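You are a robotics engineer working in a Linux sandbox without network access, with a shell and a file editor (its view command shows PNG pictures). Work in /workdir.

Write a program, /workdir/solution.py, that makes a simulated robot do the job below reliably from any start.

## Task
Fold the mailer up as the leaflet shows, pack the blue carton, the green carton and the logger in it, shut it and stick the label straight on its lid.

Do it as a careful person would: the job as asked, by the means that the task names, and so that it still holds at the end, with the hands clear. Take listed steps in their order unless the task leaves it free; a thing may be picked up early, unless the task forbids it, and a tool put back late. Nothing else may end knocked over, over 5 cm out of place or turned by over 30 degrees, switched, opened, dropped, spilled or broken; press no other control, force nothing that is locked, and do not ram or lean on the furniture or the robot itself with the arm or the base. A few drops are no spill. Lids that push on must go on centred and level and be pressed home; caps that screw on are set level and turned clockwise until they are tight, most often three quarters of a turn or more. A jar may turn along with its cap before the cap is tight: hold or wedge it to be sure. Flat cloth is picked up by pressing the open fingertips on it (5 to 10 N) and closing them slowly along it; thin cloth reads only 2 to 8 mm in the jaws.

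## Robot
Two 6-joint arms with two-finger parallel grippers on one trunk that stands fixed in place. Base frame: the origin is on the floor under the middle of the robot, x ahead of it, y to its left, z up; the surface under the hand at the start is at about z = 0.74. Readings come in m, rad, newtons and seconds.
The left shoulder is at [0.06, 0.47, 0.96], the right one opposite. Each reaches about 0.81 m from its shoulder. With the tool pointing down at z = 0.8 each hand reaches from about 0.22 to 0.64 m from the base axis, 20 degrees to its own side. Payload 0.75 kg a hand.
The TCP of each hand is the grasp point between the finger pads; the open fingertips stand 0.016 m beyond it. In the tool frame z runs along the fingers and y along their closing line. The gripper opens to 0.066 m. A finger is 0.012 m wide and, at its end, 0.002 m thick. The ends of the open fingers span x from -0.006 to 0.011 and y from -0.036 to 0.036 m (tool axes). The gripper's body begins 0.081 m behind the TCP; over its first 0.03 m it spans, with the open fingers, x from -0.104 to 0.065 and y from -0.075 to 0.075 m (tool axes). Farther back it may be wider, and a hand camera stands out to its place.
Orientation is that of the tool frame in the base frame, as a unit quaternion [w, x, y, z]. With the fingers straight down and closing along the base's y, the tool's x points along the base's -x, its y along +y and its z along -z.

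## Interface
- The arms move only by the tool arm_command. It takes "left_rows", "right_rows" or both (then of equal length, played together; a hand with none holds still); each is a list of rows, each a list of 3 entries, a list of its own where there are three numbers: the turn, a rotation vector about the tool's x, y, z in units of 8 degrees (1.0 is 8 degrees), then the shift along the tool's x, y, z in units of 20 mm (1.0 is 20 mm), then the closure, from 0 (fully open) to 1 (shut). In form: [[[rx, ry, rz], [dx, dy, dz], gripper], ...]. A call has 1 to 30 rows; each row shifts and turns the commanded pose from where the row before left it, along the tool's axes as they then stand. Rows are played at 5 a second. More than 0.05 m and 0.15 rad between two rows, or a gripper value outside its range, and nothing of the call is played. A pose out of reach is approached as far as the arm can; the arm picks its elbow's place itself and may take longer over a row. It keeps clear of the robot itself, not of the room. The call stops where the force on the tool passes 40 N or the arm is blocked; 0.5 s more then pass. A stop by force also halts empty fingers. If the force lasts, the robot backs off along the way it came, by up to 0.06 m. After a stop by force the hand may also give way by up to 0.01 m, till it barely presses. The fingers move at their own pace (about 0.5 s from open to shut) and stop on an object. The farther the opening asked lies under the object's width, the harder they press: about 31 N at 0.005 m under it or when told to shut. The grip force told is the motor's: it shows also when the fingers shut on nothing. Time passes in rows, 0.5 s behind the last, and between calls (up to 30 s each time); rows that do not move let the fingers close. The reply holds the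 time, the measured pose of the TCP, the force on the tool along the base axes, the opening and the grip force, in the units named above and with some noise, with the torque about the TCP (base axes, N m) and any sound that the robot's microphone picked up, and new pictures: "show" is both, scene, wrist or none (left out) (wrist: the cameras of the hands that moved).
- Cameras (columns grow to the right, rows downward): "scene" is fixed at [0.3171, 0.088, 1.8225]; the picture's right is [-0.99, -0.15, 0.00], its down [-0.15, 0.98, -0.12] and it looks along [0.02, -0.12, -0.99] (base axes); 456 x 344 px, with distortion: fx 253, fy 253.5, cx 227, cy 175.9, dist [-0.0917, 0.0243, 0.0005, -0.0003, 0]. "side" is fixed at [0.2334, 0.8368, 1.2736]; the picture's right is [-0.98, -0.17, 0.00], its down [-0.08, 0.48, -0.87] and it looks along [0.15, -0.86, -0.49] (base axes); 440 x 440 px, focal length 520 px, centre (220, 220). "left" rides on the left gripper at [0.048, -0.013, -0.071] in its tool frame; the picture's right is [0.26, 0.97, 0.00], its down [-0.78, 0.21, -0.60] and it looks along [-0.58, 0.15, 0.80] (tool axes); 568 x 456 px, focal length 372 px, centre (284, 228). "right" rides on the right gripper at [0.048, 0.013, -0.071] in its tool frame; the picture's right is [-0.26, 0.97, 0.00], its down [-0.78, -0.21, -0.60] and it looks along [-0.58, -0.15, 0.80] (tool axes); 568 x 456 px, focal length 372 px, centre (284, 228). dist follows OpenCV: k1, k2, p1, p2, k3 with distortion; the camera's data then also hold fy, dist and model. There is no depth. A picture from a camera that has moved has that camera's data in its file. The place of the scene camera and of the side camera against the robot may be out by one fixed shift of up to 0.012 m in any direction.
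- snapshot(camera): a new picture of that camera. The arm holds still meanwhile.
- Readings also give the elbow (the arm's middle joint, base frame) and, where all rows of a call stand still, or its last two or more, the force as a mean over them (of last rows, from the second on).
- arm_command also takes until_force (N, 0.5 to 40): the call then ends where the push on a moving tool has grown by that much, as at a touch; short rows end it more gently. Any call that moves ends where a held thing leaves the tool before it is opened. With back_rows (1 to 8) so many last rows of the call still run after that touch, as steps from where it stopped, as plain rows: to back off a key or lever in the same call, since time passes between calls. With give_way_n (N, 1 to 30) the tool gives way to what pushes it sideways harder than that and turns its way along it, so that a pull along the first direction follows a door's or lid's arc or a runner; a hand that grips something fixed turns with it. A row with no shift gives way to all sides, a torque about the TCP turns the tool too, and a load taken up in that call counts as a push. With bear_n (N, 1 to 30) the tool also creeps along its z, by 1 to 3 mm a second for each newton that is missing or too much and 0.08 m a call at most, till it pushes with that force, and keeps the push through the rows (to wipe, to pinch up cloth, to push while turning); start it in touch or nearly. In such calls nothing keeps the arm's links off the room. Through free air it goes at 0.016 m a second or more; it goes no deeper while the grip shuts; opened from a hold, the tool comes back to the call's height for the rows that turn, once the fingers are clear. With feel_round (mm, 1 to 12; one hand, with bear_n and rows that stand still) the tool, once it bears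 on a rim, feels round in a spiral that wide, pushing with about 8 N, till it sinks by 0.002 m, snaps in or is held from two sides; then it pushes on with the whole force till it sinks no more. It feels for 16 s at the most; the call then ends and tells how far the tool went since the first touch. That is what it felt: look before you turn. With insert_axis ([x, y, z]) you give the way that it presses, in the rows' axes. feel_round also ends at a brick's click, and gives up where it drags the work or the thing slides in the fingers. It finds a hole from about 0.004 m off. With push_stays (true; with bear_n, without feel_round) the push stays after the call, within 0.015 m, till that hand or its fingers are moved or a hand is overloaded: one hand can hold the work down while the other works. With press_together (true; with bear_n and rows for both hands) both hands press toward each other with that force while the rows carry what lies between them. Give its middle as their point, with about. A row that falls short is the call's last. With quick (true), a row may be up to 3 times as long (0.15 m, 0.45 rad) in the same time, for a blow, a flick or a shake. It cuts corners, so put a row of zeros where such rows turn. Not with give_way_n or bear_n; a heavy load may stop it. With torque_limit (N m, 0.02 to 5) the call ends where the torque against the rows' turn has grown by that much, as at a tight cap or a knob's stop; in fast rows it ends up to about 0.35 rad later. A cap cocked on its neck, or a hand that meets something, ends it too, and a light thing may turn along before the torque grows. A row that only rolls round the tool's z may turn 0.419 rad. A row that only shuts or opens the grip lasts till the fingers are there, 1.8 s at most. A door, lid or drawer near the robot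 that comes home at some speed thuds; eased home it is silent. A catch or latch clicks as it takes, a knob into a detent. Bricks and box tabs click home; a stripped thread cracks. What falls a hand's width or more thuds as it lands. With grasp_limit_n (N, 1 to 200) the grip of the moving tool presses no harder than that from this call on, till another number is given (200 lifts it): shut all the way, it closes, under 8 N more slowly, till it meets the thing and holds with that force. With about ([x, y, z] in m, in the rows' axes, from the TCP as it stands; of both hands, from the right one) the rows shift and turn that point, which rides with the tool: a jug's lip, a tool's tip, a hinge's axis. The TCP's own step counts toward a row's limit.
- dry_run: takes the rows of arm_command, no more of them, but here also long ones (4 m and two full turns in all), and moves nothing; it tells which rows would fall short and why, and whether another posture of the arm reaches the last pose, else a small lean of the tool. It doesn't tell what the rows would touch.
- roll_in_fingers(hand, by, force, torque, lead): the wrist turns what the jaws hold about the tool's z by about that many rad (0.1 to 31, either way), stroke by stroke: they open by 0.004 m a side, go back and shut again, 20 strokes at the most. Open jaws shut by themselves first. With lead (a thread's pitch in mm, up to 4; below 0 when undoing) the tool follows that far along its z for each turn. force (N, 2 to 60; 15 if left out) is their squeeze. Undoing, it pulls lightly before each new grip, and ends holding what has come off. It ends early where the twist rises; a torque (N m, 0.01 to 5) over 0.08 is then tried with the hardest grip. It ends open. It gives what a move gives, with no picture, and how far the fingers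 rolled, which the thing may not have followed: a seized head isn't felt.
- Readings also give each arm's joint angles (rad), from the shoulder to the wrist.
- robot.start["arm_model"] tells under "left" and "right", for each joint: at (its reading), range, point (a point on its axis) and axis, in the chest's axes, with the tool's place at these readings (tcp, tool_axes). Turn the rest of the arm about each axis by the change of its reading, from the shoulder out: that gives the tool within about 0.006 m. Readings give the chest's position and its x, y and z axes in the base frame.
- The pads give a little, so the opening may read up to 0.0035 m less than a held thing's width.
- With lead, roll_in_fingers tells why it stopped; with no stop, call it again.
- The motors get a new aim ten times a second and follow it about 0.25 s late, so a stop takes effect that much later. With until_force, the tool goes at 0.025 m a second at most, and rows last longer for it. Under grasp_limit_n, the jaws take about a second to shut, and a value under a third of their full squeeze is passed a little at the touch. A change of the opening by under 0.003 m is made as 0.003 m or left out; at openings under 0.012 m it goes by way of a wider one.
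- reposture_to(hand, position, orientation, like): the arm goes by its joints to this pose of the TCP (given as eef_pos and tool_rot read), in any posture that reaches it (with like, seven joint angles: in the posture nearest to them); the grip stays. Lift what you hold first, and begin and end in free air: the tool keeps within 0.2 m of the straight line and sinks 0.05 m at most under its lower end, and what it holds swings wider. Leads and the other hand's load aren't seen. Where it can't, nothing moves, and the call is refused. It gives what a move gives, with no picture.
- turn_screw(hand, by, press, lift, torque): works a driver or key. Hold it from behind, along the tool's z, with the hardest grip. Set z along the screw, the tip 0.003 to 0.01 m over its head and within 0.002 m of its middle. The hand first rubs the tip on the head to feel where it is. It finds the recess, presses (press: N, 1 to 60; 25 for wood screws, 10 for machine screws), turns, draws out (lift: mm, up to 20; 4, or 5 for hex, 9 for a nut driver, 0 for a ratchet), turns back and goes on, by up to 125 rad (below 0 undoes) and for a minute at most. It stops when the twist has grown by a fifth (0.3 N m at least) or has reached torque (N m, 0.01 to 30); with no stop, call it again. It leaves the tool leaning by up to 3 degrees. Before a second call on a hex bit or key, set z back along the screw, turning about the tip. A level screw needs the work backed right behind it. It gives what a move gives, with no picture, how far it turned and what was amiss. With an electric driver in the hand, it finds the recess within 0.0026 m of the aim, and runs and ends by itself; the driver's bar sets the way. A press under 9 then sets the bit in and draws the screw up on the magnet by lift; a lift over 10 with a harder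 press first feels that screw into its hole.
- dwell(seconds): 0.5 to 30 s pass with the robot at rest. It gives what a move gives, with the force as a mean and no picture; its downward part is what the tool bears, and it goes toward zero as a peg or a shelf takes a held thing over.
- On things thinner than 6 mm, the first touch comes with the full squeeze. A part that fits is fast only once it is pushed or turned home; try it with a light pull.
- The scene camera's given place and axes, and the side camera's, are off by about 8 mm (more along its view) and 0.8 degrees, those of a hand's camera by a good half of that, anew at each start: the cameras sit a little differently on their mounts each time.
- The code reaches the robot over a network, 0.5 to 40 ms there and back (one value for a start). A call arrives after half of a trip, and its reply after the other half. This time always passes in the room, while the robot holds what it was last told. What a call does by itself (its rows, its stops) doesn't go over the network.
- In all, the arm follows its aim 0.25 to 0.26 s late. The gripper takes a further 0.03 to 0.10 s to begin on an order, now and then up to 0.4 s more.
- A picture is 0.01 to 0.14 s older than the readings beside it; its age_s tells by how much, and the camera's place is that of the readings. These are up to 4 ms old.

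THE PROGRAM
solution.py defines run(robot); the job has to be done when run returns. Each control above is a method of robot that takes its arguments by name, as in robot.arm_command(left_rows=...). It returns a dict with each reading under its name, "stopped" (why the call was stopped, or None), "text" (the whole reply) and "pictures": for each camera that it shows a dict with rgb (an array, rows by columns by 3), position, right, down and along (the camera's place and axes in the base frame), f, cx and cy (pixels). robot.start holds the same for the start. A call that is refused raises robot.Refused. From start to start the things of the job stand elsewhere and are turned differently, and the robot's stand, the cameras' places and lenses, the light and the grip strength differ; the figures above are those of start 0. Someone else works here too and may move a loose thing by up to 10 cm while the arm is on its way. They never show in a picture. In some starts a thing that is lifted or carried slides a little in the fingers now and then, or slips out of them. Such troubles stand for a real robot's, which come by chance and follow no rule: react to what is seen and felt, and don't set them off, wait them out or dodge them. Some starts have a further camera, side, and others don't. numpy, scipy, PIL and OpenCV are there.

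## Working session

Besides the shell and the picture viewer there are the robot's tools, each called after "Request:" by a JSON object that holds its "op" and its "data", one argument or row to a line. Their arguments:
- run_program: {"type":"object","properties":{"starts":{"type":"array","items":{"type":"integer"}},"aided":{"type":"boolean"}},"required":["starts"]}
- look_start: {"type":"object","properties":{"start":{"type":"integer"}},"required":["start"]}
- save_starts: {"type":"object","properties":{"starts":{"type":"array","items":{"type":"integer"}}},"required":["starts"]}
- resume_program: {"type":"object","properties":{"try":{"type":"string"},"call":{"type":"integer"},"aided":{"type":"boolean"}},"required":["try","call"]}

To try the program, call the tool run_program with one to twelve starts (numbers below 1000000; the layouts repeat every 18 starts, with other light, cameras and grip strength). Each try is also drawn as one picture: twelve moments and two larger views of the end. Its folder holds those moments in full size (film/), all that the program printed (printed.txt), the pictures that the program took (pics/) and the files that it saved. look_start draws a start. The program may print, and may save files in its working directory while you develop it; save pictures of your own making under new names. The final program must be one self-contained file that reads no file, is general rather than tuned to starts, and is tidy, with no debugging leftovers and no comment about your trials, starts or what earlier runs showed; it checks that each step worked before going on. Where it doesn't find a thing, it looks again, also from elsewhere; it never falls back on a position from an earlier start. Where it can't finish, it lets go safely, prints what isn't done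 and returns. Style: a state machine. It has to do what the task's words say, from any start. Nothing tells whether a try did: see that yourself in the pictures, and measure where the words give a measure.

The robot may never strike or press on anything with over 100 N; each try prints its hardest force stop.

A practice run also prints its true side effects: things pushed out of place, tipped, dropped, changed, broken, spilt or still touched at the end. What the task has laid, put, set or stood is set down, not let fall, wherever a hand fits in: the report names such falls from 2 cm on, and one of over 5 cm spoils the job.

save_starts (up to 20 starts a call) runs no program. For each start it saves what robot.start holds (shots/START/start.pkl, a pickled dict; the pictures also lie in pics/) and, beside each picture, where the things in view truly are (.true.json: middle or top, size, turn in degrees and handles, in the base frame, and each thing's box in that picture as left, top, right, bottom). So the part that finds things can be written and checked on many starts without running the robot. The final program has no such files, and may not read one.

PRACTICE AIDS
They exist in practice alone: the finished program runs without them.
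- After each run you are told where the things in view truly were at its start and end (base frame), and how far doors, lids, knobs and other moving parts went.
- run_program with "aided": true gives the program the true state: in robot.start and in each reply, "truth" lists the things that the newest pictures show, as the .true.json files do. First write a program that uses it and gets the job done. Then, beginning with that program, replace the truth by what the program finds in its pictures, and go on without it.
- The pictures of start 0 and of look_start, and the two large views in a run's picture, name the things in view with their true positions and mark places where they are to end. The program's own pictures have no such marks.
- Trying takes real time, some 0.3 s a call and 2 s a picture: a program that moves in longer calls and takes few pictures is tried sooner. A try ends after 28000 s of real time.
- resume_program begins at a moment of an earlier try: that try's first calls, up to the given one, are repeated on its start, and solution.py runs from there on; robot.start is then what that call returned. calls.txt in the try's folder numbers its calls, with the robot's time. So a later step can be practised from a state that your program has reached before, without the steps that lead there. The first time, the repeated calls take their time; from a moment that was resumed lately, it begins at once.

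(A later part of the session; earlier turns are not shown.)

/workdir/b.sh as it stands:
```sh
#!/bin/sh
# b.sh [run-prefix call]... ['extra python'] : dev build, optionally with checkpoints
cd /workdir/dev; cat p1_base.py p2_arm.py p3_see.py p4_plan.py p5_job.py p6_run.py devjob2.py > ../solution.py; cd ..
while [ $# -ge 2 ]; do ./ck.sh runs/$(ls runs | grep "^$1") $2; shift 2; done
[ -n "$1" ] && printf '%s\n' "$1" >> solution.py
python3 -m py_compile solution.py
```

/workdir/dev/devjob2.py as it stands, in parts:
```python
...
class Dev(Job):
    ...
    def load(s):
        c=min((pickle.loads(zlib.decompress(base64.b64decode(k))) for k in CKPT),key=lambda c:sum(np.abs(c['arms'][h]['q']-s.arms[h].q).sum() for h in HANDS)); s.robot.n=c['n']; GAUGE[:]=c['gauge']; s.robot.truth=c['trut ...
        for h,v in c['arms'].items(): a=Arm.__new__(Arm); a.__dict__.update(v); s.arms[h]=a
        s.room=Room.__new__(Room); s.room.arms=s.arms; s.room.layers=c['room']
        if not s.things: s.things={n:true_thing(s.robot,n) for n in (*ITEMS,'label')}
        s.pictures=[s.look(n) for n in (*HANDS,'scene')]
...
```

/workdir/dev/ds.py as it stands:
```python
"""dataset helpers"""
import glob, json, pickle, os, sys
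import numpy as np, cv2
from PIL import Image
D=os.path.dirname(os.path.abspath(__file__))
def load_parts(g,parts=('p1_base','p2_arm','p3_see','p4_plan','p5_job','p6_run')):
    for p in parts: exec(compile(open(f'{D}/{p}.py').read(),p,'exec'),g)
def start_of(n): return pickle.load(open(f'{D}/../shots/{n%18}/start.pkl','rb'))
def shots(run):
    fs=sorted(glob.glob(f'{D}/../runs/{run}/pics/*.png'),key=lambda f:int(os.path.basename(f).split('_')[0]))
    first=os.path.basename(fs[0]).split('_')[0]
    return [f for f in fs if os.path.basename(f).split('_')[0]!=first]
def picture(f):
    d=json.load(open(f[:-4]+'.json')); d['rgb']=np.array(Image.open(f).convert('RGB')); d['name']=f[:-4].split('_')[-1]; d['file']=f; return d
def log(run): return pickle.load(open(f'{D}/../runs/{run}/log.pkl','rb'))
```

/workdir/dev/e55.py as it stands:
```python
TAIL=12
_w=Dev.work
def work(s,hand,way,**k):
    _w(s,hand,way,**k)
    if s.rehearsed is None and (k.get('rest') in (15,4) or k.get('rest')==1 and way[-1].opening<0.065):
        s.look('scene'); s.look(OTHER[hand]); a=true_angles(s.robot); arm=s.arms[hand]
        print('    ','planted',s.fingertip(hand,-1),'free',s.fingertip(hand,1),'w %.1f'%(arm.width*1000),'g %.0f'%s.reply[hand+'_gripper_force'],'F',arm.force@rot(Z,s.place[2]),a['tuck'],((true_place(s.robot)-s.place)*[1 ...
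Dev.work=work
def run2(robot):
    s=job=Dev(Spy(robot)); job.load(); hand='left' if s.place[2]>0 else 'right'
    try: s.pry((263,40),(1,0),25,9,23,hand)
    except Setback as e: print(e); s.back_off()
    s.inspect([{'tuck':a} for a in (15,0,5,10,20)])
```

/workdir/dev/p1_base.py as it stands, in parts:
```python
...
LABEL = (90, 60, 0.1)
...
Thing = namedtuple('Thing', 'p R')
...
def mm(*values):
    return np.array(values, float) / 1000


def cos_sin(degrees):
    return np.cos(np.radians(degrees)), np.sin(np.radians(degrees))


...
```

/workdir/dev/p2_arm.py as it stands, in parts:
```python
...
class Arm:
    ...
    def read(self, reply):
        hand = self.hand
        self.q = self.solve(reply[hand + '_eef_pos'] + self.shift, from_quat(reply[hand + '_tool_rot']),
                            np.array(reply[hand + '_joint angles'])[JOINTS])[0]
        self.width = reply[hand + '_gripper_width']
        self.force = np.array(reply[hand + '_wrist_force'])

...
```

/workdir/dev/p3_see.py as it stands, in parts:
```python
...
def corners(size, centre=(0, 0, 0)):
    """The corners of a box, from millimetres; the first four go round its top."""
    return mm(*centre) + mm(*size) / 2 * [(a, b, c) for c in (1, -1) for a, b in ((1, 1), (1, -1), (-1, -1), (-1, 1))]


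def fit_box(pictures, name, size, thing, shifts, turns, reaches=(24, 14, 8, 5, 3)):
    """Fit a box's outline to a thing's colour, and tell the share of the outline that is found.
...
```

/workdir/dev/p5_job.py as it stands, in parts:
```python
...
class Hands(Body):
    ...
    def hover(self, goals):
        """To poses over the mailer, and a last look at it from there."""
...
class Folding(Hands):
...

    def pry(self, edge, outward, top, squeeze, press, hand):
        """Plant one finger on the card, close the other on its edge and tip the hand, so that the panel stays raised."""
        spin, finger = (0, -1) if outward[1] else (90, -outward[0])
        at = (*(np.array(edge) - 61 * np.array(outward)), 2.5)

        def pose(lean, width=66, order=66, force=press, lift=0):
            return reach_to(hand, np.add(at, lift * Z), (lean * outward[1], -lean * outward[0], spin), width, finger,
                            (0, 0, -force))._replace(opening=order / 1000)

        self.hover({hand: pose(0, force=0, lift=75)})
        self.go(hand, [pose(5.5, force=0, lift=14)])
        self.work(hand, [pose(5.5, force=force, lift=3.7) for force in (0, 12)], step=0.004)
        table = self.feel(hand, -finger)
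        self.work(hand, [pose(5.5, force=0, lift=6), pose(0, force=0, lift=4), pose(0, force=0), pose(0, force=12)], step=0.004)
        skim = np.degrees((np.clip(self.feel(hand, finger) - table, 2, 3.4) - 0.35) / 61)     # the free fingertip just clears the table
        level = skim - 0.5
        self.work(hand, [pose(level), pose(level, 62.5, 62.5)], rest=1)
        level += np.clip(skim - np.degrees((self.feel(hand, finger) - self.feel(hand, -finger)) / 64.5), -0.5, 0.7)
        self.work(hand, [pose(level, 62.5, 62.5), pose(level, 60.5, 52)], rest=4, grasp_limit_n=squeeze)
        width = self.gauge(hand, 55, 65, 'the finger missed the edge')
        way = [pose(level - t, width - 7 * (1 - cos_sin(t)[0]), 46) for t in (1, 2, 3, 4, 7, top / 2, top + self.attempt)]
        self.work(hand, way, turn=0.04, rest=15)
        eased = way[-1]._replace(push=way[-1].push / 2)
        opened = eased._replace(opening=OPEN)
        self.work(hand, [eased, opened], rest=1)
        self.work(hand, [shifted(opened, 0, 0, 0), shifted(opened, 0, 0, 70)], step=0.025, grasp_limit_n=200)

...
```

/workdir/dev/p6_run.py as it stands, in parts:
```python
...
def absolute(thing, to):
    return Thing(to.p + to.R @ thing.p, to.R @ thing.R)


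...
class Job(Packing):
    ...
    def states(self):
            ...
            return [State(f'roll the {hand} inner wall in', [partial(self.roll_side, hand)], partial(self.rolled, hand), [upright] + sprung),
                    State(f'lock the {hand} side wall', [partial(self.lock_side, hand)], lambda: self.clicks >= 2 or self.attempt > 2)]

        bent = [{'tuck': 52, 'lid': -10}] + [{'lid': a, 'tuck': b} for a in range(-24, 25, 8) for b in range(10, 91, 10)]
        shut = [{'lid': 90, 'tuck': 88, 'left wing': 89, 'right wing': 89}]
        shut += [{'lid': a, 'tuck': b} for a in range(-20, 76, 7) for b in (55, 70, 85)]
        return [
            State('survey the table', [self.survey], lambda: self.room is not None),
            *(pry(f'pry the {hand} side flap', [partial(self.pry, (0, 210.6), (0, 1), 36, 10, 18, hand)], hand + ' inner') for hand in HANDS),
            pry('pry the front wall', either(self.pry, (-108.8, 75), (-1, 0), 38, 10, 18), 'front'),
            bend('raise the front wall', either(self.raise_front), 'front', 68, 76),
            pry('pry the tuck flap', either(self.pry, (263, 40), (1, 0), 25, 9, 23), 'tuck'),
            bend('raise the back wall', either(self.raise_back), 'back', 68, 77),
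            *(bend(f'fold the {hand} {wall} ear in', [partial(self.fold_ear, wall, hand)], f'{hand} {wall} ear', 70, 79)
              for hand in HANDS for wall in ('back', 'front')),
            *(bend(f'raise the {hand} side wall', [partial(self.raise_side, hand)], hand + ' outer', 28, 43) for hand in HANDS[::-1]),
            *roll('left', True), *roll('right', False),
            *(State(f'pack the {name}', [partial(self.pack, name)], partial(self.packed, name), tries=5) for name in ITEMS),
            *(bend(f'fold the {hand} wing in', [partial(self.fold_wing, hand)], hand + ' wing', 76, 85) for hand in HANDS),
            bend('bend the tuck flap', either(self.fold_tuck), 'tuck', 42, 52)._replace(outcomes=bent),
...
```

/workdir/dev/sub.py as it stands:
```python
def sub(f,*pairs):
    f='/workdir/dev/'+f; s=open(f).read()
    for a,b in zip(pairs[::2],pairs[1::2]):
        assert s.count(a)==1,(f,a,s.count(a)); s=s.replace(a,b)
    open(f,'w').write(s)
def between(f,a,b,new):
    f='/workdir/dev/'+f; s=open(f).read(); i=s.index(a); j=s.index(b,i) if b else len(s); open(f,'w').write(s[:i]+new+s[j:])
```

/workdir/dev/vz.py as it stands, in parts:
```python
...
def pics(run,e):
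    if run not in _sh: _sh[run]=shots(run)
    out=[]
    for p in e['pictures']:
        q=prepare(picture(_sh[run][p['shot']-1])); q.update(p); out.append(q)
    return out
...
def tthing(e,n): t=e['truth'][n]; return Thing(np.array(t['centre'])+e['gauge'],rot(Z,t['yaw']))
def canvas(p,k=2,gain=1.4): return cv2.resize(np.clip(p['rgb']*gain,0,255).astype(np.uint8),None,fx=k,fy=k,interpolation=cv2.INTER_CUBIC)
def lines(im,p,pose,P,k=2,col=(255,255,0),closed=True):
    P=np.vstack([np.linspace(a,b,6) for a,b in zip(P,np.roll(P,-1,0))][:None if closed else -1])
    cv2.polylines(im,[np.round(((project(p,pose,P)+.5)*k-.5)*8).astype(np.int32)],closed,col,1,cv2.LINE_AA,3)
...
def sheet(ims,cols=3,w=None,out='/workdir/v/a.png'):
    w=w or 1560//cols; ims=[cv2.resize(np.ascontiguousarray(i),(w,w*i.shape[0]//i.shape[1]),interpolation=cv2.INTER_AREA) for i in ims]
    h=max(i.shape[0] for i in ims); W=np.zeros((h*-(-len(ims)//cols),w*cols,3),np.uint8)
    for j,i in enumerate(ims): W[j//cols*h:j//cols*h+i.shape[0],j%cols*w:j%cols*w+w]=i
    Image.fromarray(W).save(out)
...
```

Request:
{"op": "resume_program", "data": {
  "try": "076_start57",
  "call": 58,
  "aided": true
}}

```text
start 57: the program ran to its end; ended at 131 s after 24 calls; force stops 0; side effects: none; picture: runs/093_start57/film.png
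truly, at the start (base frame, m): mailer middle [0.365, -0.014, 0.741], turned -116.0 degrees; blue carton middle [0.33, 0.344, 0.763], turned 72.0 degrees; mailer inside top [0.368, -0.016, 0.743], turned -116.0 degrees; green carton middle [0.401, 0.321, 0.758], turned 72.0 degrees; logger middle [0.469, 0.298, 0.757], turned 72.0 degrees; label middle [0.451, -0.387, 0.815], turned -75.0 degrees; mailer right outer wall middle [0.31, -0.125, 0.741], turned to -0.0 degrees (shut 90.0, open 0.0); sample board middle [0.401, 0.321, 0.744], turned 72.0 degrees; mailer right wall top middle [0.296, -0.153, 0.741], turned to 0.0 degrees (shut 90.0, open 0.0); mailer right back ear middle [0.385, -0.154, 0.741], turned to 0.0 degrees (shut 90.0, open 0.0); mailer left inner wall middle [0.447, 0.151, 0.741], turned to 0.0 degrees (shut 90.0, open 0.0); mailer left front ear middle [0.345, 0.125, 0.741], turned to -0.0 degrees (shut 90.0, open 0.0); mailer right front ear middle [0.241, -0.083, 0.741], turned to -0.0 degrees (shut 90.0, open 0.0); mailer left wall top middle [0.434, 0.124, 0.741], turned to 0.0 degrees (shut 90.0, open 0.0); mailer back wall middle [0.438, -0.051, 0.741], turned to -0.0 degrees (shut 90.0, open 0.0); mailer right inner wall middle [0.282, -0.18, 0.741], turned to 0.0 degrees (shut 90.0, open 0.0)
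truly, at the end (base frame, m): mailer middle [0.33, -0.076, 0.742], turned -112.0 degrees; blue carton middle [0.33, 0.344, 0.763], turned 72.0 degrees; mailer inside top [0.334, -0.078, 0.743], turned -112.0 degrees; green carton middle [0.401, 0.321, 0.758], turned 72.0 degrees; logger middle [0.469, 0.298, 0.757], turned 72.0 degrees; label middle [0.451, -0.387, 0.815], turned -75.0 degrees; mailer right inner wall middle [0.26, -0.247, 0.742], turned to 0.0 degrees (shut 90.0, open 0.0); mailer left front ear middle [0.3, 0.061, 0.742], turned to 0.0 degrees (shut 90.0, open 0.0); mailer right wall top middle [0.272, -0.219, 0.742], turned to 0.0 degrees (shut 90.0, open 0.0); mailer right outer wall middle [0.283, -0.191, 0.742], turned to 0.0 degrees (shut 90.0, open 0.0); mailer left wall top middle [0.388, 0.067, 0.742], turned to -0.0 degrees (shut 90.0, open 0.0); mailer left inner wall middle [0.4, 0.095, 0.742], turned to -0.0 degrees (shut 90.0, open 0.0); mailer left outer wall middle [0.377, 0.038, 0.742], turned to 0.0 degrees (shut 90.0, open 0.0); mailer right front ear middle [0.212, -0.153, 0.742], turned to 0.0 degrees (shut 90.0, open 0.0); mailer right back ear middle [0.36, -0.214, 0.742], turned to 0.1 degrees (shut 90.0, open 0.0); mailer front wall middle [0.255, -0.046, 0.742], turned to -0.0 degrees (shut 90.0, open 0.0)
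truly, parts that move: mailer right outer wall turns from 90 (shut) to 0 (open) degrees: -0 at the start, -0 to -0 on the way, 0 at the end; mailer right wall top turns from 90 (shut) to 0 (open) degrees: 0 at the start, 0 to 0 on the way, 0 at the end; mailer right back ear turns from 90 (shut) to 0 (open) degrees: 0 at the start, 0 to 0.1 on the way, 0.1 at the end; mailer left inner wall turns from 90 (shut) to 0 (open) degrees: 0 at the start, 0 to 0 on the way, -0 at the end; mailer left front ear turns from 90 (shut) to 0 (open) degrees: -0 at the start, -0 to -0 on the way, 0 at the end; mailer right front ear turns from 90 (shut) to 0 (open) degrees: -0 at the start, -0 to -0 on the way, 0 at the end; mailer left wall top turns from 90 (shut) to 0 (open) degrees: 0 at the start, 0 to 0 on the way, -0 at the end; mailer back wall turns from 90 (shut) to 0 (open) degrees: -0 at the start, -0.1 to -0 on the way, -0.1 at the end
     planted [201.8  38.7   2.1] free [265.7  38.8  -0.3] w 61.9 g 0 F [ 8.5  8.6 14.7] 0.3 [-0.6 -0.7  0. ]
     planted [201.5  38.9   2.2] free [262.8  38.9  -0.4] w 59.3 g 9 F [ 9.7 11.4 14.8] 0.2 [-0.6 -0.7  0. ]
     planted [199.1  41.6   2.2] free [243.4  41.6  19.7] w 45.6 g 0 F [ 2.   6.1 16.8] 2.3 [-2.5 -1.4  0. ]
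  [82]  | [331.3 -76.1 -22.3] [ 0.2  0.1 -0.3]
```

```bash
cd /workdir; python3 - <<'E'
exec(open('dev/sub.py').read())
sub('p5_job.py',"""        way = [pose(level - t, width - 7 * (1 - cos_sin(t)[0]), 46) for t in (1, 2, 3, 4, 7, top / 2, top + self.attempt)]
""","""        way = [pose(level - t, width - 7 * (1 - cos_sin(t)[0]), 46, across=across) for t in (1, 2, 3, 4, 7, top / 2, top + self.attempt)]
""","def pose(lean, width=66, order=66, force=press, lift=0):","def pose(lean, width=66, order=66, force=press, lift=0, across=0):",
"""                            (0, 0, -force))._replace(opening=order / 1000)

        self.hover({hand: pose(0, force""","""                            (0, -across, -force))._replace(opening=order / 1000)

        self.hover({hand: pose(0, force""",
"def pry(self, edge, outward, top, squeeze, press, hand):","def pry(self, edge, outward, top, squeeze, press, across, hand):")
sub('p6_run.py',"36, 10, 18, hand)","36, 10, 18, 0, hand)","38, 10, 18)","38, 10, 18, 0)","25, 9, 23)","25, 9, 23, 3)")
sub('e55.py',"25,9,23,hand","25,9,23,3,hand")
E
./b.sh 076_start57 58 076_start64 101 "$(cat dev/e55.py)"
```

```text
(no output)
```

Request:
{"op": "resume_program", "data": {
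  "try": "076_start57",
  "call": 58,
  "aided": true
}}

```text
start 57: the program ran to its end; ended at 131 s after 24 calls; force stops 0; side effects: none; picture: runs/094_start57/film.png
truly, at the start (base frame, m): mailer middle [0.365, -0.014, 0.741], turned -116.0 degrees; blue carton middle [0.33, 0.344, 0.763], turned 72.0 degrees; mailer inside top [0.368, -0.016, 0.743], turned -116.0 degrees; green carton middle [0.401, 0.321, 0.758], turned 72.0 degrees; logger middle [0.469, 0.298, 0.757], turned 72.0 degrees; label middle [0.451, -0.387, 0.815], turned -75.0 degrees; mailer right outer wall middle [0.31, -0.125, 0.741], turned to -0.0 degrees (shut 90.0, open 0.0); sample board middle [0.401, 0.321, 0.744], turned 72.0 degrees; mailer right wall top middle [0.296, -0.153, 0.741], turned to 0.0 degrees (shut 90.0, open 0.0); mailer right back ear middle [0.385, -0.154, 0.741], turned to 0.0 degrees (shut 90.0, open 0.0); mailer left inner wall middle [0.447, 0.151, 0.741], turned to 0.0 degrees (shut 90.0, open 0.0); mailer left front ear middle [0.345, 0.125, 0.741], turned to -0.0 degrees (shut 90.0, open 0.0); mailer right front ear middle [0.241, -0.083, 0.741], turned to -0.0 degrees (shut 90.0, open 0.0); mailer left wall top middle [0.434, 0.124, 0.741], turned to 0.0 degrees (shut 90.0, open 0.0); mailer back wall middle [0.438, -0.051, 0.741], turned to -0.0 degrees (shut 90.0, open 0.0); mailer right inner wall middle [0.282, -0.18, 0.741], turned to 0.0 degrees (shut 90.0, open 0.0)
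truly, at the end (base frame, m): mailer middle [0.33, -0.076, 0.742], turned -112.0 degrees; blue carton middle [0.33, 0.344, 0.763], turned 72.0 degrees; mailer inside top [0.334, -0.078, 0.743], turned -112.0 degrees; green carton middle [0.401, 0.321, 0.758], turned 72.0 degrees; logger middle [0.469, 0.298, 0.757], turned 72.0 degrees; label middle [0.451, -0.387, 0.815], turned -75.0 degrees; mailer right inner wall middle [0.262, -0.248, 0.742], turned to 0.0 degrees (shut 90.0, open 0.0); mailer left front ear middle [0.299, 0.061, 0.742], turned to 0.0 degrees (shut 90.0, open 0.0); mailer right wall top middle [0.273, -0.219, 0.742], turned to 0.0 degrees (shut 90.0, open 0.0); mailer right outer wall middle [0.284, -0.191, 0.742], turned to 0.0 degrees (shut 90.0, open 0.0); mailer left wall top middle [0.387, 0.067, 0.742], turned to -0.0 degrees (shut 90.0, open 0.0); mailer left inner wall middle [0.399, 0.095, 0.742], turned to -0.0 degrees (shut 90.0, open 0.0); mailer left outer wall middle [0.376, 0.039, 0.742], turned to 0.0 degrees (shut 90.0, open 0.0); mailer right front ear middle [0.213, -0.154, 0.742], turned to 0.0 degrees (shut 90.0, open 0.0); mailer right back ear middle [0.361, -0.214, 0.742], turned to 0.1 degrees (shut 90.0, open 0.0); mailer front wall middle [0.255, -0.046, 0.742], turned to -0.0 degrees (shut 90.0, open 0.0)
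truly, parts that move: mailer right outer wall turns from 90 (shut) to 0 (open) degrees: -0 at the start, -0 to -0 on the way, 0 at the end; mailer right wall top turns from 90 (shut) to 0 (open) degrees: 0 at the start, 0 to 0 on the way, 0 at the end; mailer right back ear turns from 90 (shut) to 0 (open) degrees: 0 at the start, 0 to 0.1 on the way, 0.1 at the end; mailer left inner wall turns from 90 (shut) to 0 (open) degrees: 0 at the start, 0 to 0 on the way, -0 at the end; mailer left front ear turns from 90 (shut) to 0 (open) degrees: -0 at the start, -0 to -0 on the way, 0 at the end; mailer right front ear turns from 90 (shut) to 0 (open) degrees: -0 at the start, -0 to -0 on the way, 0 at the end; mailer left wall top turns from 90 (shut) to 0 (open) degrees: 0 at the start, 0 to 0 on the way, -0 at the end; mailer back wall turns from 90 (shut) to 0 (open) degrees: -0 at the start, -0 to -0 on the way, -0 at the end
     planted [201.6  39.1   2. ] free [265.5  39.2  -0.2] w 61.9 g 0 F [ 9.4 10.8 15.8] 0.3 [-0.6 -0.7  0. ]
     planted [201.3  39.1   2.1] free [262.5  39.3  -0.5] w 59.3 g 9 F [ 9.4  9.6 17.6] 0.2 [-0.6 -0.7  0. ]
     planted [200.6  39.6   2.3] free [244.4  39.3  19.9] w 45.2 g 0 F [ 3.6  5.3 16.1] 3.9 [-1.   0.3  0. ]
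  [82] tuck=3(4) | [331.4 -75.8 -21.9] [0.4 0.3 0.1]
```

```bash
cd /workdir; python3 - <<'E'
exec(open('dev/sub.py').read())
sub('p5_job.py',"rest=4, grasp_limit_n=squeeze)","rest=4, grasp_limit_n=squeeze + (0, -2, 2)[self.attempt % 3])")
sub('p6_run.py',"25, 9, 23, 3)","25, 11.5, 24, 3)")
sub('e55.py',"25,9,23,3,hand","25,11.5,24,3,hand")
E
./b.sh 076_start57 58 076_start64 101 "$(cat dev/e55.py)"; sed -n '/def peel_label/,/def stick_label/p' dev/p6_v4.py; grep -n -B1 -A12 "def pinch_label" dev/p6_v4.py
```

```text
    def peel_label(self):
        """Pinch the label's free end and draw it off the feeder."""
        hand, ahead = 'right', 1.5 + 1.5 * self.attempt

        def pinch(opening, ahead, up=0):
            return pinch_label(self.things['label'], opening, ahead, up)

        for _ in range(4):
            before = self.things['label']
            self.fly({hand: pinch(66, 0, 85), OTHER[hand]: aside(OTHER[hand])})
            if not self.spot('label', self.look(hand)):
                self.search('label', hand)
            elif np.linalg.norm(self.things['label'].p - before.p) < 0.012:
                break
        else:
            raise Setback('the label is not seen from close by')
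        self.drive({hand: [pinch(66, 0, 45)]}, step=0.012)
        self.spot('label', self.look(hand))
        self.drive({hand: [pinch(66, ahead, 12), pinch(66, ahead, 6), pinch(66, ahead)]}, step=0.008)
        self.drive({hand: [pinch(opening, ahead) for opening in range(60, -1, -4)]}, touching=True, rest=4)
        self.loads[hand] = pinch(0, 0)
        self.drive({hand: [pinch(0, 0, up) for up in (10, 25, 50, 105)]}, step=0.006, touching=True)

    def stick_label(self):
28-
29:def pinch_label(label, opening, ahead=0, up=0):
30-    """The hand astride the label's free end; as it closes, the far fingertip skims the label and the near pad lifts the end."""
31-    pads = rot(Y, PINCH)
32-    R = frame(pads @ X, -pads @ Z)
33-    past = np.hypot(opening, BITE) - STIFF
34-    c, s = cos_sin(PINCH - np.degrees(np.arctan2(opening, BITE)) if past < 0 else 0)
35-    far = mm(min(5, STIFF - LABEL[0] / 2 + past * c) + ahead, 0, 1.5 - past * s + up)
36-    return Pose(label.p + label.R @ (far - R @ mm(2.3, -opening / 2, TIP * 1000)), label.R @ R, opening / 1000)
37-
38-
39-class Packing(Folding):
40-    """The acts that fill and label the mailer."""
41-
```

Request:
{"op": "resume_program", "data": {
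  "try": "076_start57",
  "call": 58,
  "aided": true
}}

```text
start 57: the program ran to its end; ended at 131 s after 24 calls; force stops 0; side effects: none; picture: runs/095_start57/film.png
truly, at the start (base frame, m): mailer middle [0.365, -0.014, 0.741], turned -116.0 degrees; blue carton middle [0.33, 0.344, 0.763], turned 72.0 degrees; mailer inside top [0.368, -0.016, 0.743], turned -116.0 degrees; green carton middle [0.401, 0.321, 0.758], turned 72.0 degrees; logger middle [0.469, 0.298, 0.757], turned 72.0 degrees; label middle [0.451, -0.387, 0.815], turned -75.0 degrees; mailer right outer wall middle [0.31, -0.125, 0.741], turned to -0.0 degrees (shut 90.0, open 0.0); sample board middle [0.401, 0.321, 0.744], turned 72.0 degrees; mailer right wall top middle [0.296, -0.153, 0.741], turned to 0.0 degrees (shut 90.0, open 0.0); mailer right back ear middle [0.385, -0.154, 0.741], turned to 0.0 degrees (shut 90.0, open 0.0); mailer left inner wall middle [0.447, 0.151, 0.741], turned to 0.0 degrees (shut 90.0, open 0.0); mailer left front ear middle [0.345, 0.125, 0.741], turned to -0.0 degrees (shut 90.0, open 0.0); mailer right front ear middle [0.241, -0.083, 0.741], turned to -0.0 degrees (shut 90.0, open 0.0); mailer left wall top middle [0.434, 0.124, 0.741], turned to 0.0 degrees (shut 90.0, open 0.0); mailer back wall middle [0.438, -0.051, 0.741], turned to -0.0 degrees (shut 90.0, open 0.0); mailer right inner wall middle [0.282, -0.18, 0.741], turned to 0.0 degrees (shut 90.0, open 0.0)
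truly, at the end (base frame, m): mailer middle [0.324, -0.072, 0.742], turned -112.0 degrees; blue carton middle [0.33, 0.344, 0.763], turned 72.0 degrees; mailer inside top [0.328, -0.074, 0.743], turned -112.0 degrees; green carton middle [0.401, 0.321, 0.758], turned 72.0 degrees; logger middle [0.469, 0.298, 0.757], turned 72.0 degrees; label middle [0.451, -0.387, 0.815], turned -75.0 degrees; mailer right inner wall middle [0.254, -0.243, 0.742], turned to 0.0 degrees (shut 90.0, open 0.0); mailer left front ear middle [0.294, 0.065, 0.742], turned to 0.1 degrees (shut 90.0, open 0.0); mailer right wall top middle [0.265, -0.215, 0.742], turned to 0.0 degrees (shut 90.0, open 0.0); mailer right outer wall middle [0.277, -0.187, 0.742], turned to 0.0 degrees (shut 90.0, open 0.0); mailer left wall top middle [0.383, 0.07, 0.742], turned to -0.0 degrees (shut 90.0, open 0.0); mailer left outer wall middle [0.371, 0.042, 0.742], turned to 0.0 degrees (shut 90.0, open 0.0); mailer left inner wall middle [0.394, 0.098, 0.742], turned to -0.0 degrees (shut 90.0, open 0.0); mailer right front ear middle [0.206, -0.149, 0.742], turned to 0.0 degrees (shut 90.0, open 0.0); mailer right back ear middle [0.354, -0.21, 0.742], turned to 0.1 degrees (shut 90.0, open 0.0); mailer front wall middle [0.249, -0.041, 0.742], turned to 0.0 degrees (shut 90.0, open 0.0)
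truly, parts that move: mailer right outer wall turns from 90 (shut) to 0 (open) degrees: -0 at the start, -0 to -0 on the way, 0 at the end; mailer right wall top turns from 90 (shut) to 0 (open) degrees: 0 at the start, 0 to 0 on the way, 0 at the end; mailer right back ear turns from 90 (shut) to 0 (open) degrees: 0 at the start, 0 to 0.1 on the way, 0.1 at the end; mailer left inner wall turns from 90 (shut) to 0 (open) degrees: 0 at the start, 0 to 0 on the way, -0 at the end; mailer left front ear turns from 90 (shut) to 0 (open) degrees: -0 at the start, -0 to 0.1 on the way, 0.1 at the end; mailer right front ear turns from 90 (shut) to 0 (open) degrees: -0 at the start, -0 to -0 on the way, 0 at the end; mailer left wall top turns from 90 (shut) to 0 (open) degrees: 0 at the start, 0 to 0 on the way, -0 at the end; mailer back wall turns from 90 (shut) to 0 (open) degrees: -0 at the start, -0 to -0 on the way, -0 at the end
     planted [202.1  39.5   2.1] free [265.9  40.   -0.3] w 61.9 g 0 F [10.8 10.7 17.1] 0.3 [-0.6 -0.7  0. ]
     planted [202.1  39.5   2.2] free [263.   40.   -0.1] w 58.9 g 9 F [ 8.5 10.3 18.4] 0.6 [-0.6 -0.7  0. ]
     planted [206.6  42.7   2.3] free [252.7  42.7  21.4] w 47.9 g 5 F [ 6.7  4.9 14.7] 26.0 [-5.4  0.7  0. ]
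  [82] tuck=9(10) | [325.4 -72.2 -22.4] [ 0.4  0.  -0.4]
```

```bash
cd /workdir; sed -i 's/25, 11.5, 24, 3)/25, 11, 24, 3)/' dev/p6_run.py; sed -n '/stick the label/,$p' runs/074_start62/out.txt | cut -c1-170 | head -30; grep -h "held label" runs/074_start*/out.txt | cut -c1-110; cat dev/mock3.py | head -70; grep -n -A32 "^def fit_box" dev/p3_see.py
```

```text
607 stick the label on
  spot label [-2.   0.7  1.5] -0.4 
  spot label [-2.2  0.8  1.4] -0.4 
stick the label on: the label is not seen to sit in the fingers
  [626]  | [400.8  70.4  19.9] [-0.5  0.7 -0.1] 
  spot label [-2.2  0.3  1.2] -0.7 
  spot label [-1.9  0.7  1. ] -0.7 
  held label [ 1.1 -3.2  1.9] [-1.1  4.9  5. ] err [ 15.   -2.7 -15.5]
  held label [ 2.2  0.1 -0. ] [0.1 1.  0.6] err [ 16.5  -4.3 -17.4]
  [653]  | [401.5  70.9  20. ] [-0.9  0.3 -0. ] 
  NOT SEEN label
  NOT SEEN label
  NOT SEEN label
  NOT SEEN label
  NOT SEEN label
  NOT SEEN label
  NOT SEEN label
  NOT SEEN label
  NOT SEEN label
  NOT SEEN label
  NOT SEEN label
  NOT SEEN label
could not stick the label on: the label is nowhere to be seen
undone ['stick the label on'] calls 679 real 2067 s
  held label [-6.5  0.2 -0.9] [-0.8 -0.2 -0.9] err [0.2 0.2 2.1]
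  held label [ 0.2 -0.1  0.3] [0.2 0.5 0.5] err [0.1 0.3 1.6]
  held label [ 4.2 -0.8  0.6] [ 0.4  0.5 -0.9] err [0.9 0.7 2. ]
  held label [0.1 0.1 0.5] [-0.6 -0.3 -0.4] err [1.7 0.7 2.1]
  held label [ 5.2 -1.2  0.5] [-0.6 -0.5 -2.8] err [1.  1.7 1.9]
  held label [-0.5  0.3 -0.1] [0.2 0.7 0.2] err [1.6 1.9 2.5]
  held label [0.9 0.8 0.4] [-0.9 -0.4 -0.2] err [-0.2  0.7  0.9]
  held label [-0.8  0.8  0.4] [0.1 0.3 0.4] err [0.1 0.7 2.2]
  held label [ 7.7 -1.1  1.1] [-0.9 -0.8 -0.6] err [ 1.3 -0.7  0.8]
  held label [-0.2  1.4  0.3] [0.2 0.6 0.5] err [2.2 0.5 1.6]
  held label [-12.2   0.6  -1.5] [-1.4  0.4 -1.7] err [ 1.4 -0.1  2.5]
  held label [ 0.1 -0.   0.5] [-0.4  1.  -0.3] err [1.6 0.7 3.3]
  held label [ 1.1 -3.2  1.9] [-1.1  4.9  5. ] err [ 15.   -2.7 -15.5]
  held label [ 2.2  0.1 -0. ] [0.1 1.  0.6] err [ 16.5  -4.3 -17.4]
  held label [ 1.7  1.6 -0.5] [-0.5 -0.1 -1.3] err [0.6 0.4 1.5]
  held label [-0.2  0.2  0.7] [-0.1  0.1  0.8] err [0.3 0.5 2. ]
"""kinematic dry run of the whole job over the saved starts"""
import runpy,pickle,sys,copy,numpy as np,io,contextlib,os,json,glob,time
os.chdir('/tmp'); G=runpy.run_path('/workdir/solution.py'); g=G['run'].__globals__; globals().update({k:v for k,v in g.items() if not k.startswith('__')})
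class Refused(Exception): pass
class Mock:
    Refused=Refused
    def __init__(s,n):
        s.start=pickle.load(open(f'/workdir/shots/{n}/start.pkl','rb')); s.calls=0; s.rows=0; s.worst={}
        s.start['truth']=[t for f in glob.glob(f'/workdir/shots/{n}/pics/*.true.json') for t in json.load(open(f))['things']]
    def bind(s,b):
        s.b=b; s.arms=copy.deepcopy(b.arms); s.cmd={h:a.chain(a.command)[:2] for h,a in s.arms.items()}; s.w={h:a.width for h,a in s.arms.items()}
    def reply(s):
        r=dict(stopped=None,text='',pictures=s.start['pictures'])
        for h,a in s.arms.items():
            p,R=a.chain(a.q)[:2]; x,y,z,w=Rotation.from_matrix(R).as_quat()
            r.update({h+'_eef_pos':p,h+'_tool_rot':[w,x,y,z],h+'_joint angles':np.insert(a.q,2,0),h+'_gripper_width':s.w[h],h+'_wrist_force':np.zeros(3),h+'_moment':np.zeros(3),h+'_gripper_force':0})
        return r
    def arm_command(s,**k):
        s.calls+=1; n=len(k.get('left_rows') or k.get('right_rows'))
        for i in range(n):
            for h,a in s.arms.items():
                if not k.get(h+'_rows'): continue
                r,d,c=k[h+'_rows'][i]; r=np.radians(8)*np.array(r); d=0.02*np.array(d)
                if np.linalg.norm(d)>0.05 or np.linalg.norm(r)>0.15: raise Refused(f'row {i} {h} {np.linalg.norm(d)} {np.linalg.norm(r)}')
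                p,R=s.cmd[h]; s.cmd[h]=(p+R@d,R@from_rotvec(r)); q,miss=a.solve(*s.cmd[h],a.q); a.q=q-a.softness(q)[0]; s.w[h]=0.066*(1-c)
                if miss>0.001: s.worst[s.b.state,h,'miss']=round(miss,3)
                if abs(q[4])<0.22 or abs(q[3])>2.9 or abs(q[5])>2.95 or q[4]>2.15: s.worst[s.b.state,h]=np.round(q,2)
            P={h:hand_points(s.w[h])@a.chain(a.q)[1].T+a.chain(a.q)[0] for h,a in s.arms.items()}
            d=np.linalg.norm(P['left'][:,None]-P['right'],axis=2).min()
            if d<0.02: s.worst[s.b.state,'hands']=min(round(d,3),s.worst.get((s.b.state,'hands'),1))
            if s.b.room:
                for h in P:
                    d=s.b.room.gap(P[h],not s.b.state.startswith(('pack','stick'))).min()
                    if d<0.006: s.worst[s.b.state,h,'room']=min(round(d,3),s.worst.get((s.b.state,h,'room'),1))
        s.rows+=n; return s.reply()
    def dwell(s,**k): s.calls+=1; return s.reply()
    def snapshot(s,**k): s.calls+=1; return s.reply()
AFTER={'pry the H side flap':{'H top':8,'H inner':8},'pry the front wall':{'front':20},'raise the front wall':{'front':77},'pry the tuck flap':{'tuck':13},'raise the back wall':{'back':77},
 'fold the H back ear in':{'H back ear':80},'fold the H front ear in':{'H front ear':80},'raise the H side wall':{'H outer':40,'H top':15,'H inner':15},
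 'roll the H inner wall in':{'H outer':90,'H top':82,'H inner':97,'front':88,'back':88,'H back ear':90,'H front ear':90},'fold the H wing in':{'H wing':82},'bend the tuck flap':{'tuck':53,'lid':-11},'shut the lid':{'lid':91,'tuck':88,'left wing':89,'right wing':89}}
AFTER={k.replace('H',h):{a.replace('H',h):b for a,b in v.items()} for k,v in AFTER.items() for h in HANDS}
class M(Job):
    state='survey'
    def look(s,name): return {}
    def confirm(s,hands): return True
    def inspect(s,outcomes=({},)):
        distance,tilt=0.36,(11,5,65)
        targets = {hand: reach_to(hand, (20, 70 if s.angles[hand + ' outer'] < 60 else 25, 20), (0, 0, 0)) for hand in HANDS}
        s.fly({hand: s.aim_camera(hand, placed(targets[hand], s.place).p, distance, tilt) for hand in HANDS})
    def gauge(s,hand,low,high,t): return (low+high)/2
    def spot(s,name,picture): s.things.setdefault(name,true_thing(s.robot,name)); return True
    def sight_held(s,hand,name,held,*a): return held
    def slide(s,goal): print(' s:'+s.state.replace('the ','')[:14],np.round(goal*[100,100,1]).astype(int),end=''); Job.slide(s,goal)
    def drag(s,goal): print(' d:'+s.state.replace('the ','')[:16],np.round(goal*[100,100,1]).astype(int),end=''); Job.drag(s,goal)
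    def nudge(s,name,by): print(' nudge',name,round(by,3),end=''); Job.nudge(s,name,by)
for n in map(int,sys.argv[1:]):
    m=Mock(n); j=M(Spy(m)); m.bind(j); T=j.robot.truth; j.place=true_place(j.robot); print('start',n,j.place*[1000,1000,1],end=''); t0=time.time(); j.label_at=np.array(LABEL_AT)
    if any(k not in T for k in (*ITEMS,'label')): print('  truth incomplete'); continue
    cells=table_cells(); taken=cells[...,0]>0.68; th=true_thing(j.robot,'green carton')
    taken|=(np.abs(((cells-th.p)@th.R)[...,:2])<(0.065,0.115)).all(-1)
    j.fly({h:aside(h) for h in HANDS})
    for name in (*ITEMS,'label'): j.search(name,'right' if name=='label' else 'left')
    j.room=Room(j.arms,taken,j.things['label']); j.inspect()
    for st in j.states()[1:]:
        j.state=st.name
        try:
            act=j.bring(st.acts,st.later); c=j.room.cost(j.rehearse(act),j.place)[0]
            if c>0.7: print(' COST',st.name,round(c,2),end='')
            act(); j.angles.update(AFTER.get(st.name,{})); j.inspect()
        except (Setback,Refused) as e: print(' !!',st.name,e,end=''); j.holder=None; j.rehearsed=None; j.angles.update(AFTER.get(st.name,{}))
363:def fit_box(pictures, name, size, thing, shifts, turns, reaches=(24, 14, 8, 5, 3)):
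364-    """Fit a box's outline to a thing's colour, and tell the share of the outline that is found.
365-
366-    shifts (mm) and turns (degrees) say how far it may lie from the given pose, along and about its own axes.
367-    """
368-    def points_of(x, points):
369-        p, R = model(x)
370-        return points @ R.T + p
371-
372-    def model(x):
373-        return Thing(thing.p + thing.R @ (x[:3] * mm(*shifts)), thing.R @ from_rotvec(np.radians(x[3:] * turns)))
374-
375-    x, box, colours = np.zeros(6), corners(size), [colour_of(picture, name) for picture in pictures]
376-    for reach in reaches:
377-        matches, count = [], 0
378-        for picture, colour in zip(pictures, colours):
379-            hull = box[cv2.convexHull(project(picture, picture['pose'], points_of(x, box)).astype(np.float32), returnPoints=False)[:, 0]]
380-            points = np.vstack([np.linspace(a, b, 2 + int(np.linalg.norm(b - a) / 0.003))[1:-1] for a, b in zip(hull, np.roll(hull, -1, 0))])
381-            along = np.vstack([np.tile(b - a, (int(np.linalg.norm(b - a) / 0.003), 1)) for a, b in zip(hull, np.roll(hull, -1, 0))])
382-            pixels, ahead = project(picture, picture['pose'], points_of(x, np.array([points, points + 1e-3 * along])))
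383-            normals = (ahead - pixels)[:, ::-1] * [1, -1] / (np.linalg.norm(ahead - pixels, axis=1, keepdims=True) + 1e-12)
384-            offsets = np.arange(-reach - 2, reach + 2.1, 0.5)
385-            profile = sample(colour, pixels[:, None] + normals[:, None] * offsets[:, None], 0)
386-            drop = (profile[:, 2:-6] - profile[:, 6:-2]) * (profile[:, :-8] > 0.53) * (1 - 0.4 * (offsets[4:-4] / reach) ** 2)
387-            targets = pixels + normals * offsets[4:-4][drop.argmax(1), None]
388-            good = (drop.max(1) > 0.2) & (targets > 3).all(1) & (targets < np.array(colour.shape[::-1]) - 4).all(1)
389-            matches.append((picture, points[good], targets[good], normals[good]))
390-            count += len(points)
391-
392-        def misfit(x):
393-            return np.concatenate([((project(picture, picture['pose'], points_of(x, points)) - targets) * normals).sum(1)
394-                                   for picture, points, targets, normals in matches])
395-
```

```bash
cd /workdir; cat dev/vz.py | head -40; sed -n 395,448p dev/p3_see.py
```

```text
"""vision dev helpers"""
import sys; sys.path.insert(0,'/workdir/dev')
from ds import *
load_parts(globals()); exec(open('/workdir/dev/devjob2.py').read())
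_sh={}
def pics(run,e):
    if run not in _sh: _sh[run]=shots(run)
    out=[]
    for p in e['pictures']:
        q=prepare(picture(_sh[run][p['shot']-1])); q.update(p); out.append(q)
    return out
def tangles(e): return {k:e['truth']['mailer '+v]['now'] for k,v in NAMES.items()}
def tplace(e): m=e['truth']['mailer']; return np.array([*m['centre'][:2],wrap(m['yaw']+90.,180)])+e['gauge']
def tthing(e,n): t=e['truth'][n]; return Thing(np.array(t['centre'])+e['gauge'],rot(Z,t['yaw']))
def canvas(p,k=2,gain=1.4): return cv2.resize(np.clip(p['rgb']*gain,0,255).astype(np.uint8),None,fx=k,fy=k,interpolation=cv2.INTER_CUBIC)
def lines(im,p,pose,P,k=2,col=(255,255,0),closed=True):
    P=np.vstack([np.linspace(a,b,6) for a,b in zip(P,np.roll(P,-1,0))][:None if closed else -1])
    cv2.polylines(im,[np.round(((project(p,pose,P)+.5)*k-.5)*8).astype(np.int32)],closed,col,1,cv2.LINE_AA,3)
def draw(p,place,angles,k=2,col=(255,255,0),im=None):
    im=canvas(p,k) if im is None else im
    for n,(R,t) in panel_poses(angles).items(): lines(im,p,seen_from(place,p['pose']),BLANK[n][3]@R.T+t,k,col)
    return im
def crop(im,p,place,k=2,size=None,at=(20,0,50)):
    c=project(p,seen_from(place,p['pose']),mm(*at)[None])[0]*k; s=size or (200*k if p['name'] in HANDS else 60*k)
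    im=cv2.getRectSubPix(im,(2*s,2*s),tuple(map(float,c)))
    return im[::-1,::-1] if p['name'] in HANDS else im
def sheet(ims,cols=3,w=None,out='/workdir/v/a.png'):
    w=w or 1560//cols; ims=[cv2.resize(np.ascontiguousarray(i),(w,w*i.shape[0]//i.shape[1]),interpolation=cv2.INTER_AREA) for i in ims]
    h=max(i.shape[0] for i in ims); W=np.zeros((h*-(-len(ims)//cols),w*cols,3),np.uint8)
    for j,i in enumerate(ims): W[j//cols*h:j//cols*h+i.shape[0],j%cols*w:j%cols*w+w]=i
    Image.fromarray(W).save(out)
def fangles(e):
    """truth angles mended by the panels' centres"""
    a=tangles(e); pl=tplace(e); R=rot(Z,pl[2]); out=dict(a)
    for n in NAMES:
        t=e['truth']['mailer '+NAMES[n]]; c=(np.array(t['centre'])+e['gauge']-origin(pl))@R
        o=BLANK[n][3]; mid=(o.min(0)+o.max(0))/2
        def err(x): P=panel_poses({**out,n:x})[n]; return np.linalg.norm(P[0]@mid+P[1]-c)
        if 'top' in n or 'mailer '+NAMES[n] not in e['fresh']: continue
        xs=np.arange(-10,140,1.); es=[err(x) for x in xs]

        x = robust_step(misfit, robust_step(misfit, x, reach), reach)
    return model(x), (np.abs(misfit(x)) < 1.5).sum() / count


def find_item(picture, name):
    """An item's pose, length, width and height as it lies, or None; only a near view tells that it lies on its side."""
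    length, width, height = ITEMS[name]
    doubt, fits = 0.1 if picture['pose'][1][2] < TABLE + 0.24 else 1, []
    for size in ((length, width, height), (length, height, width)):
        place, score = match_shape(picture, colour_of(picture, name), (BOARD[2] + 0.8 * size[2]) / 1000,
                                   [(corners((length + 6, size[1] + 6, 0))[:4], 1)], range(0, 180, 6), 0.003)
        if score > 0.04:
            guess = Thing(origin(place) + mm(0, 0, BOARD[2] + size[2] / 2), rot(Z, place[2]))
            item, share = fit_box([picture], name, np.subtract(size, 0.4), guess, (15, 15, 3), (0, 0, 10))
            if share > 0.4:
                fits.append((share - doubt * (size[2] != height), (item, size)))
    return max(fits, key=lambda fit: fit[0], default=(0, None))[1]


def find_label(picture):
    """The pose of the label on its feeder, with x away from its free end, which faces the robot, or None."""
    brightness = colour_of(picture, 'label') - 0.6 * (picture['smooth'][..., 1] < 0.5 * np.percentile(picture['smooth'][..., 1], 80))
    place, score = match_shape(picture, brightness, FEEDER[2] / 1000,
                               [(corners(FEEDER, FEEDER_AT)[:4], -0.5), (corners(LABEL)[:4], 1)], range(-84, 85, 6))
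    label, share = fit_box([picture], 'label', LABEL, Thing(origin(place) + mm(0, 0, FEEDER[2]), rot(Z, place[2])),
                           (10, 10, 1), (0, 0, 8), (12, 8, 5, 3))
    return (label, LABEL) if score > 0.2 and share > 0.6 else None


def shows_inside(pictures, place, name):
    """Whether an item's colour shows through the mailer's open top."""
    rim = corners((105, 176, 0), (0, 0, 57))[:4]
    return sum((colour_of(picture, name) * paint(picture, [project(picture, seen_from(place, picture['pose']), rim)])).sum()
               for picture in pictures) > 150


def table_cells(height=0.0):
    xs, ys = FIRST_CELL[0] + CELL * np.arange(140), FIRST_CELL[1] + CELL * np.arange(240)
    return np.stack(np.meshgrid(xs, ys, [TABLE + height], indexing='ij'), -1)[:, :, 0]


def find_taken(pictures, middle):
    """The cells of the table that no picture shows as bare top or as card, and those of the board round the middle item."""
    cells = table_cells()
    free = cells[..., 0] < 0.255
    for picture in pictures:
        bare = cv2.morphologyEx(picture['card'] + picture['table'], cv2.MORPH_CLOSE, np.ones((3, 3)))
        seen = sample(bare, project(picture, picture['pose'], cells), 0) > 0.5
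        free |= cv2.morphologyEx(seen.astype(np.uint8), cv2.MORPH_OPEN, cv2.getStructuringElement(cv2.MORPH_ELLIPSE, (15, 15))) > 0
    board = (np.abs((cells - middle.p) @ middle.R)[..., :2] < mm(*BOARD[:2]) / 2).all(-1)
    return board | (cv2.morphologyEx((~free).astype(np.uint8), cv2.MORPH_OPEN, np.ones((5, 5))) > 0)
```

```bash
cd /workdir; cat > /tmp/t.py <<'E'
exec(open('/workdir/dev/vz.py').read())
import glob
ims=[]
for run in sorted(glob.glob('/workdir/runs/074_start*')):
    L=pickle.load(open(run+'/log.pkl','rb'))
    for e in L:
        if e['kind']=='held' and e['name']=='label':
            p=pics(run,e)[0]; tool=Thing(*e['hands']['right'][:2]); h=absolute(Thing(*e['held'][1]),tool); tr=tthing(e,'label').p
            out=[]
            for d in (0,-12,12,22):
                g=Thing(h.p+h.R@mm(d,0,0),h.R)
                t,sh=fit_box([p],'label',LABEL,g,(6,3,1.5),(1.5,2,3)); out.append('%.2f/%.0f'%(sh,np.linalg.norm(t.p-tr)*1000))
            print(run[-2:],e['n'],out)
            if run.endswith('62') or run.endswith('61') and not ims:
                im=canvas(p,1); t,sh=fit_box([p],'label',LABEL,h,(6,3,1.5),(1.5,2,3)); lines(im,p,p['pose'],corners(LABEL)[[0,1,2,3]]@t.R.T+t.p,1); ims.append(im)
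sheet(ims,4)
E
python3 /tmp/t.py
```

```text
Traceback (most recent call last):
  File "/tmp/t.py", line 8, in <module>
    p=pics(run,e)[0]; tool=Thing(*e['hands']['right'][:2]); h=absolute(Thing(*e['held'][1]),tool); tr=tthing(e,'label').p
      ~~~~^^^^^^^
  File "<string>", line 7, in pics
  File "/workdir/dev/ds.py", line 11, in shots
    first=os.path.basename(fs[0]).split('_')[0]
                           ~~^^^
IndexError: list index out of range
```

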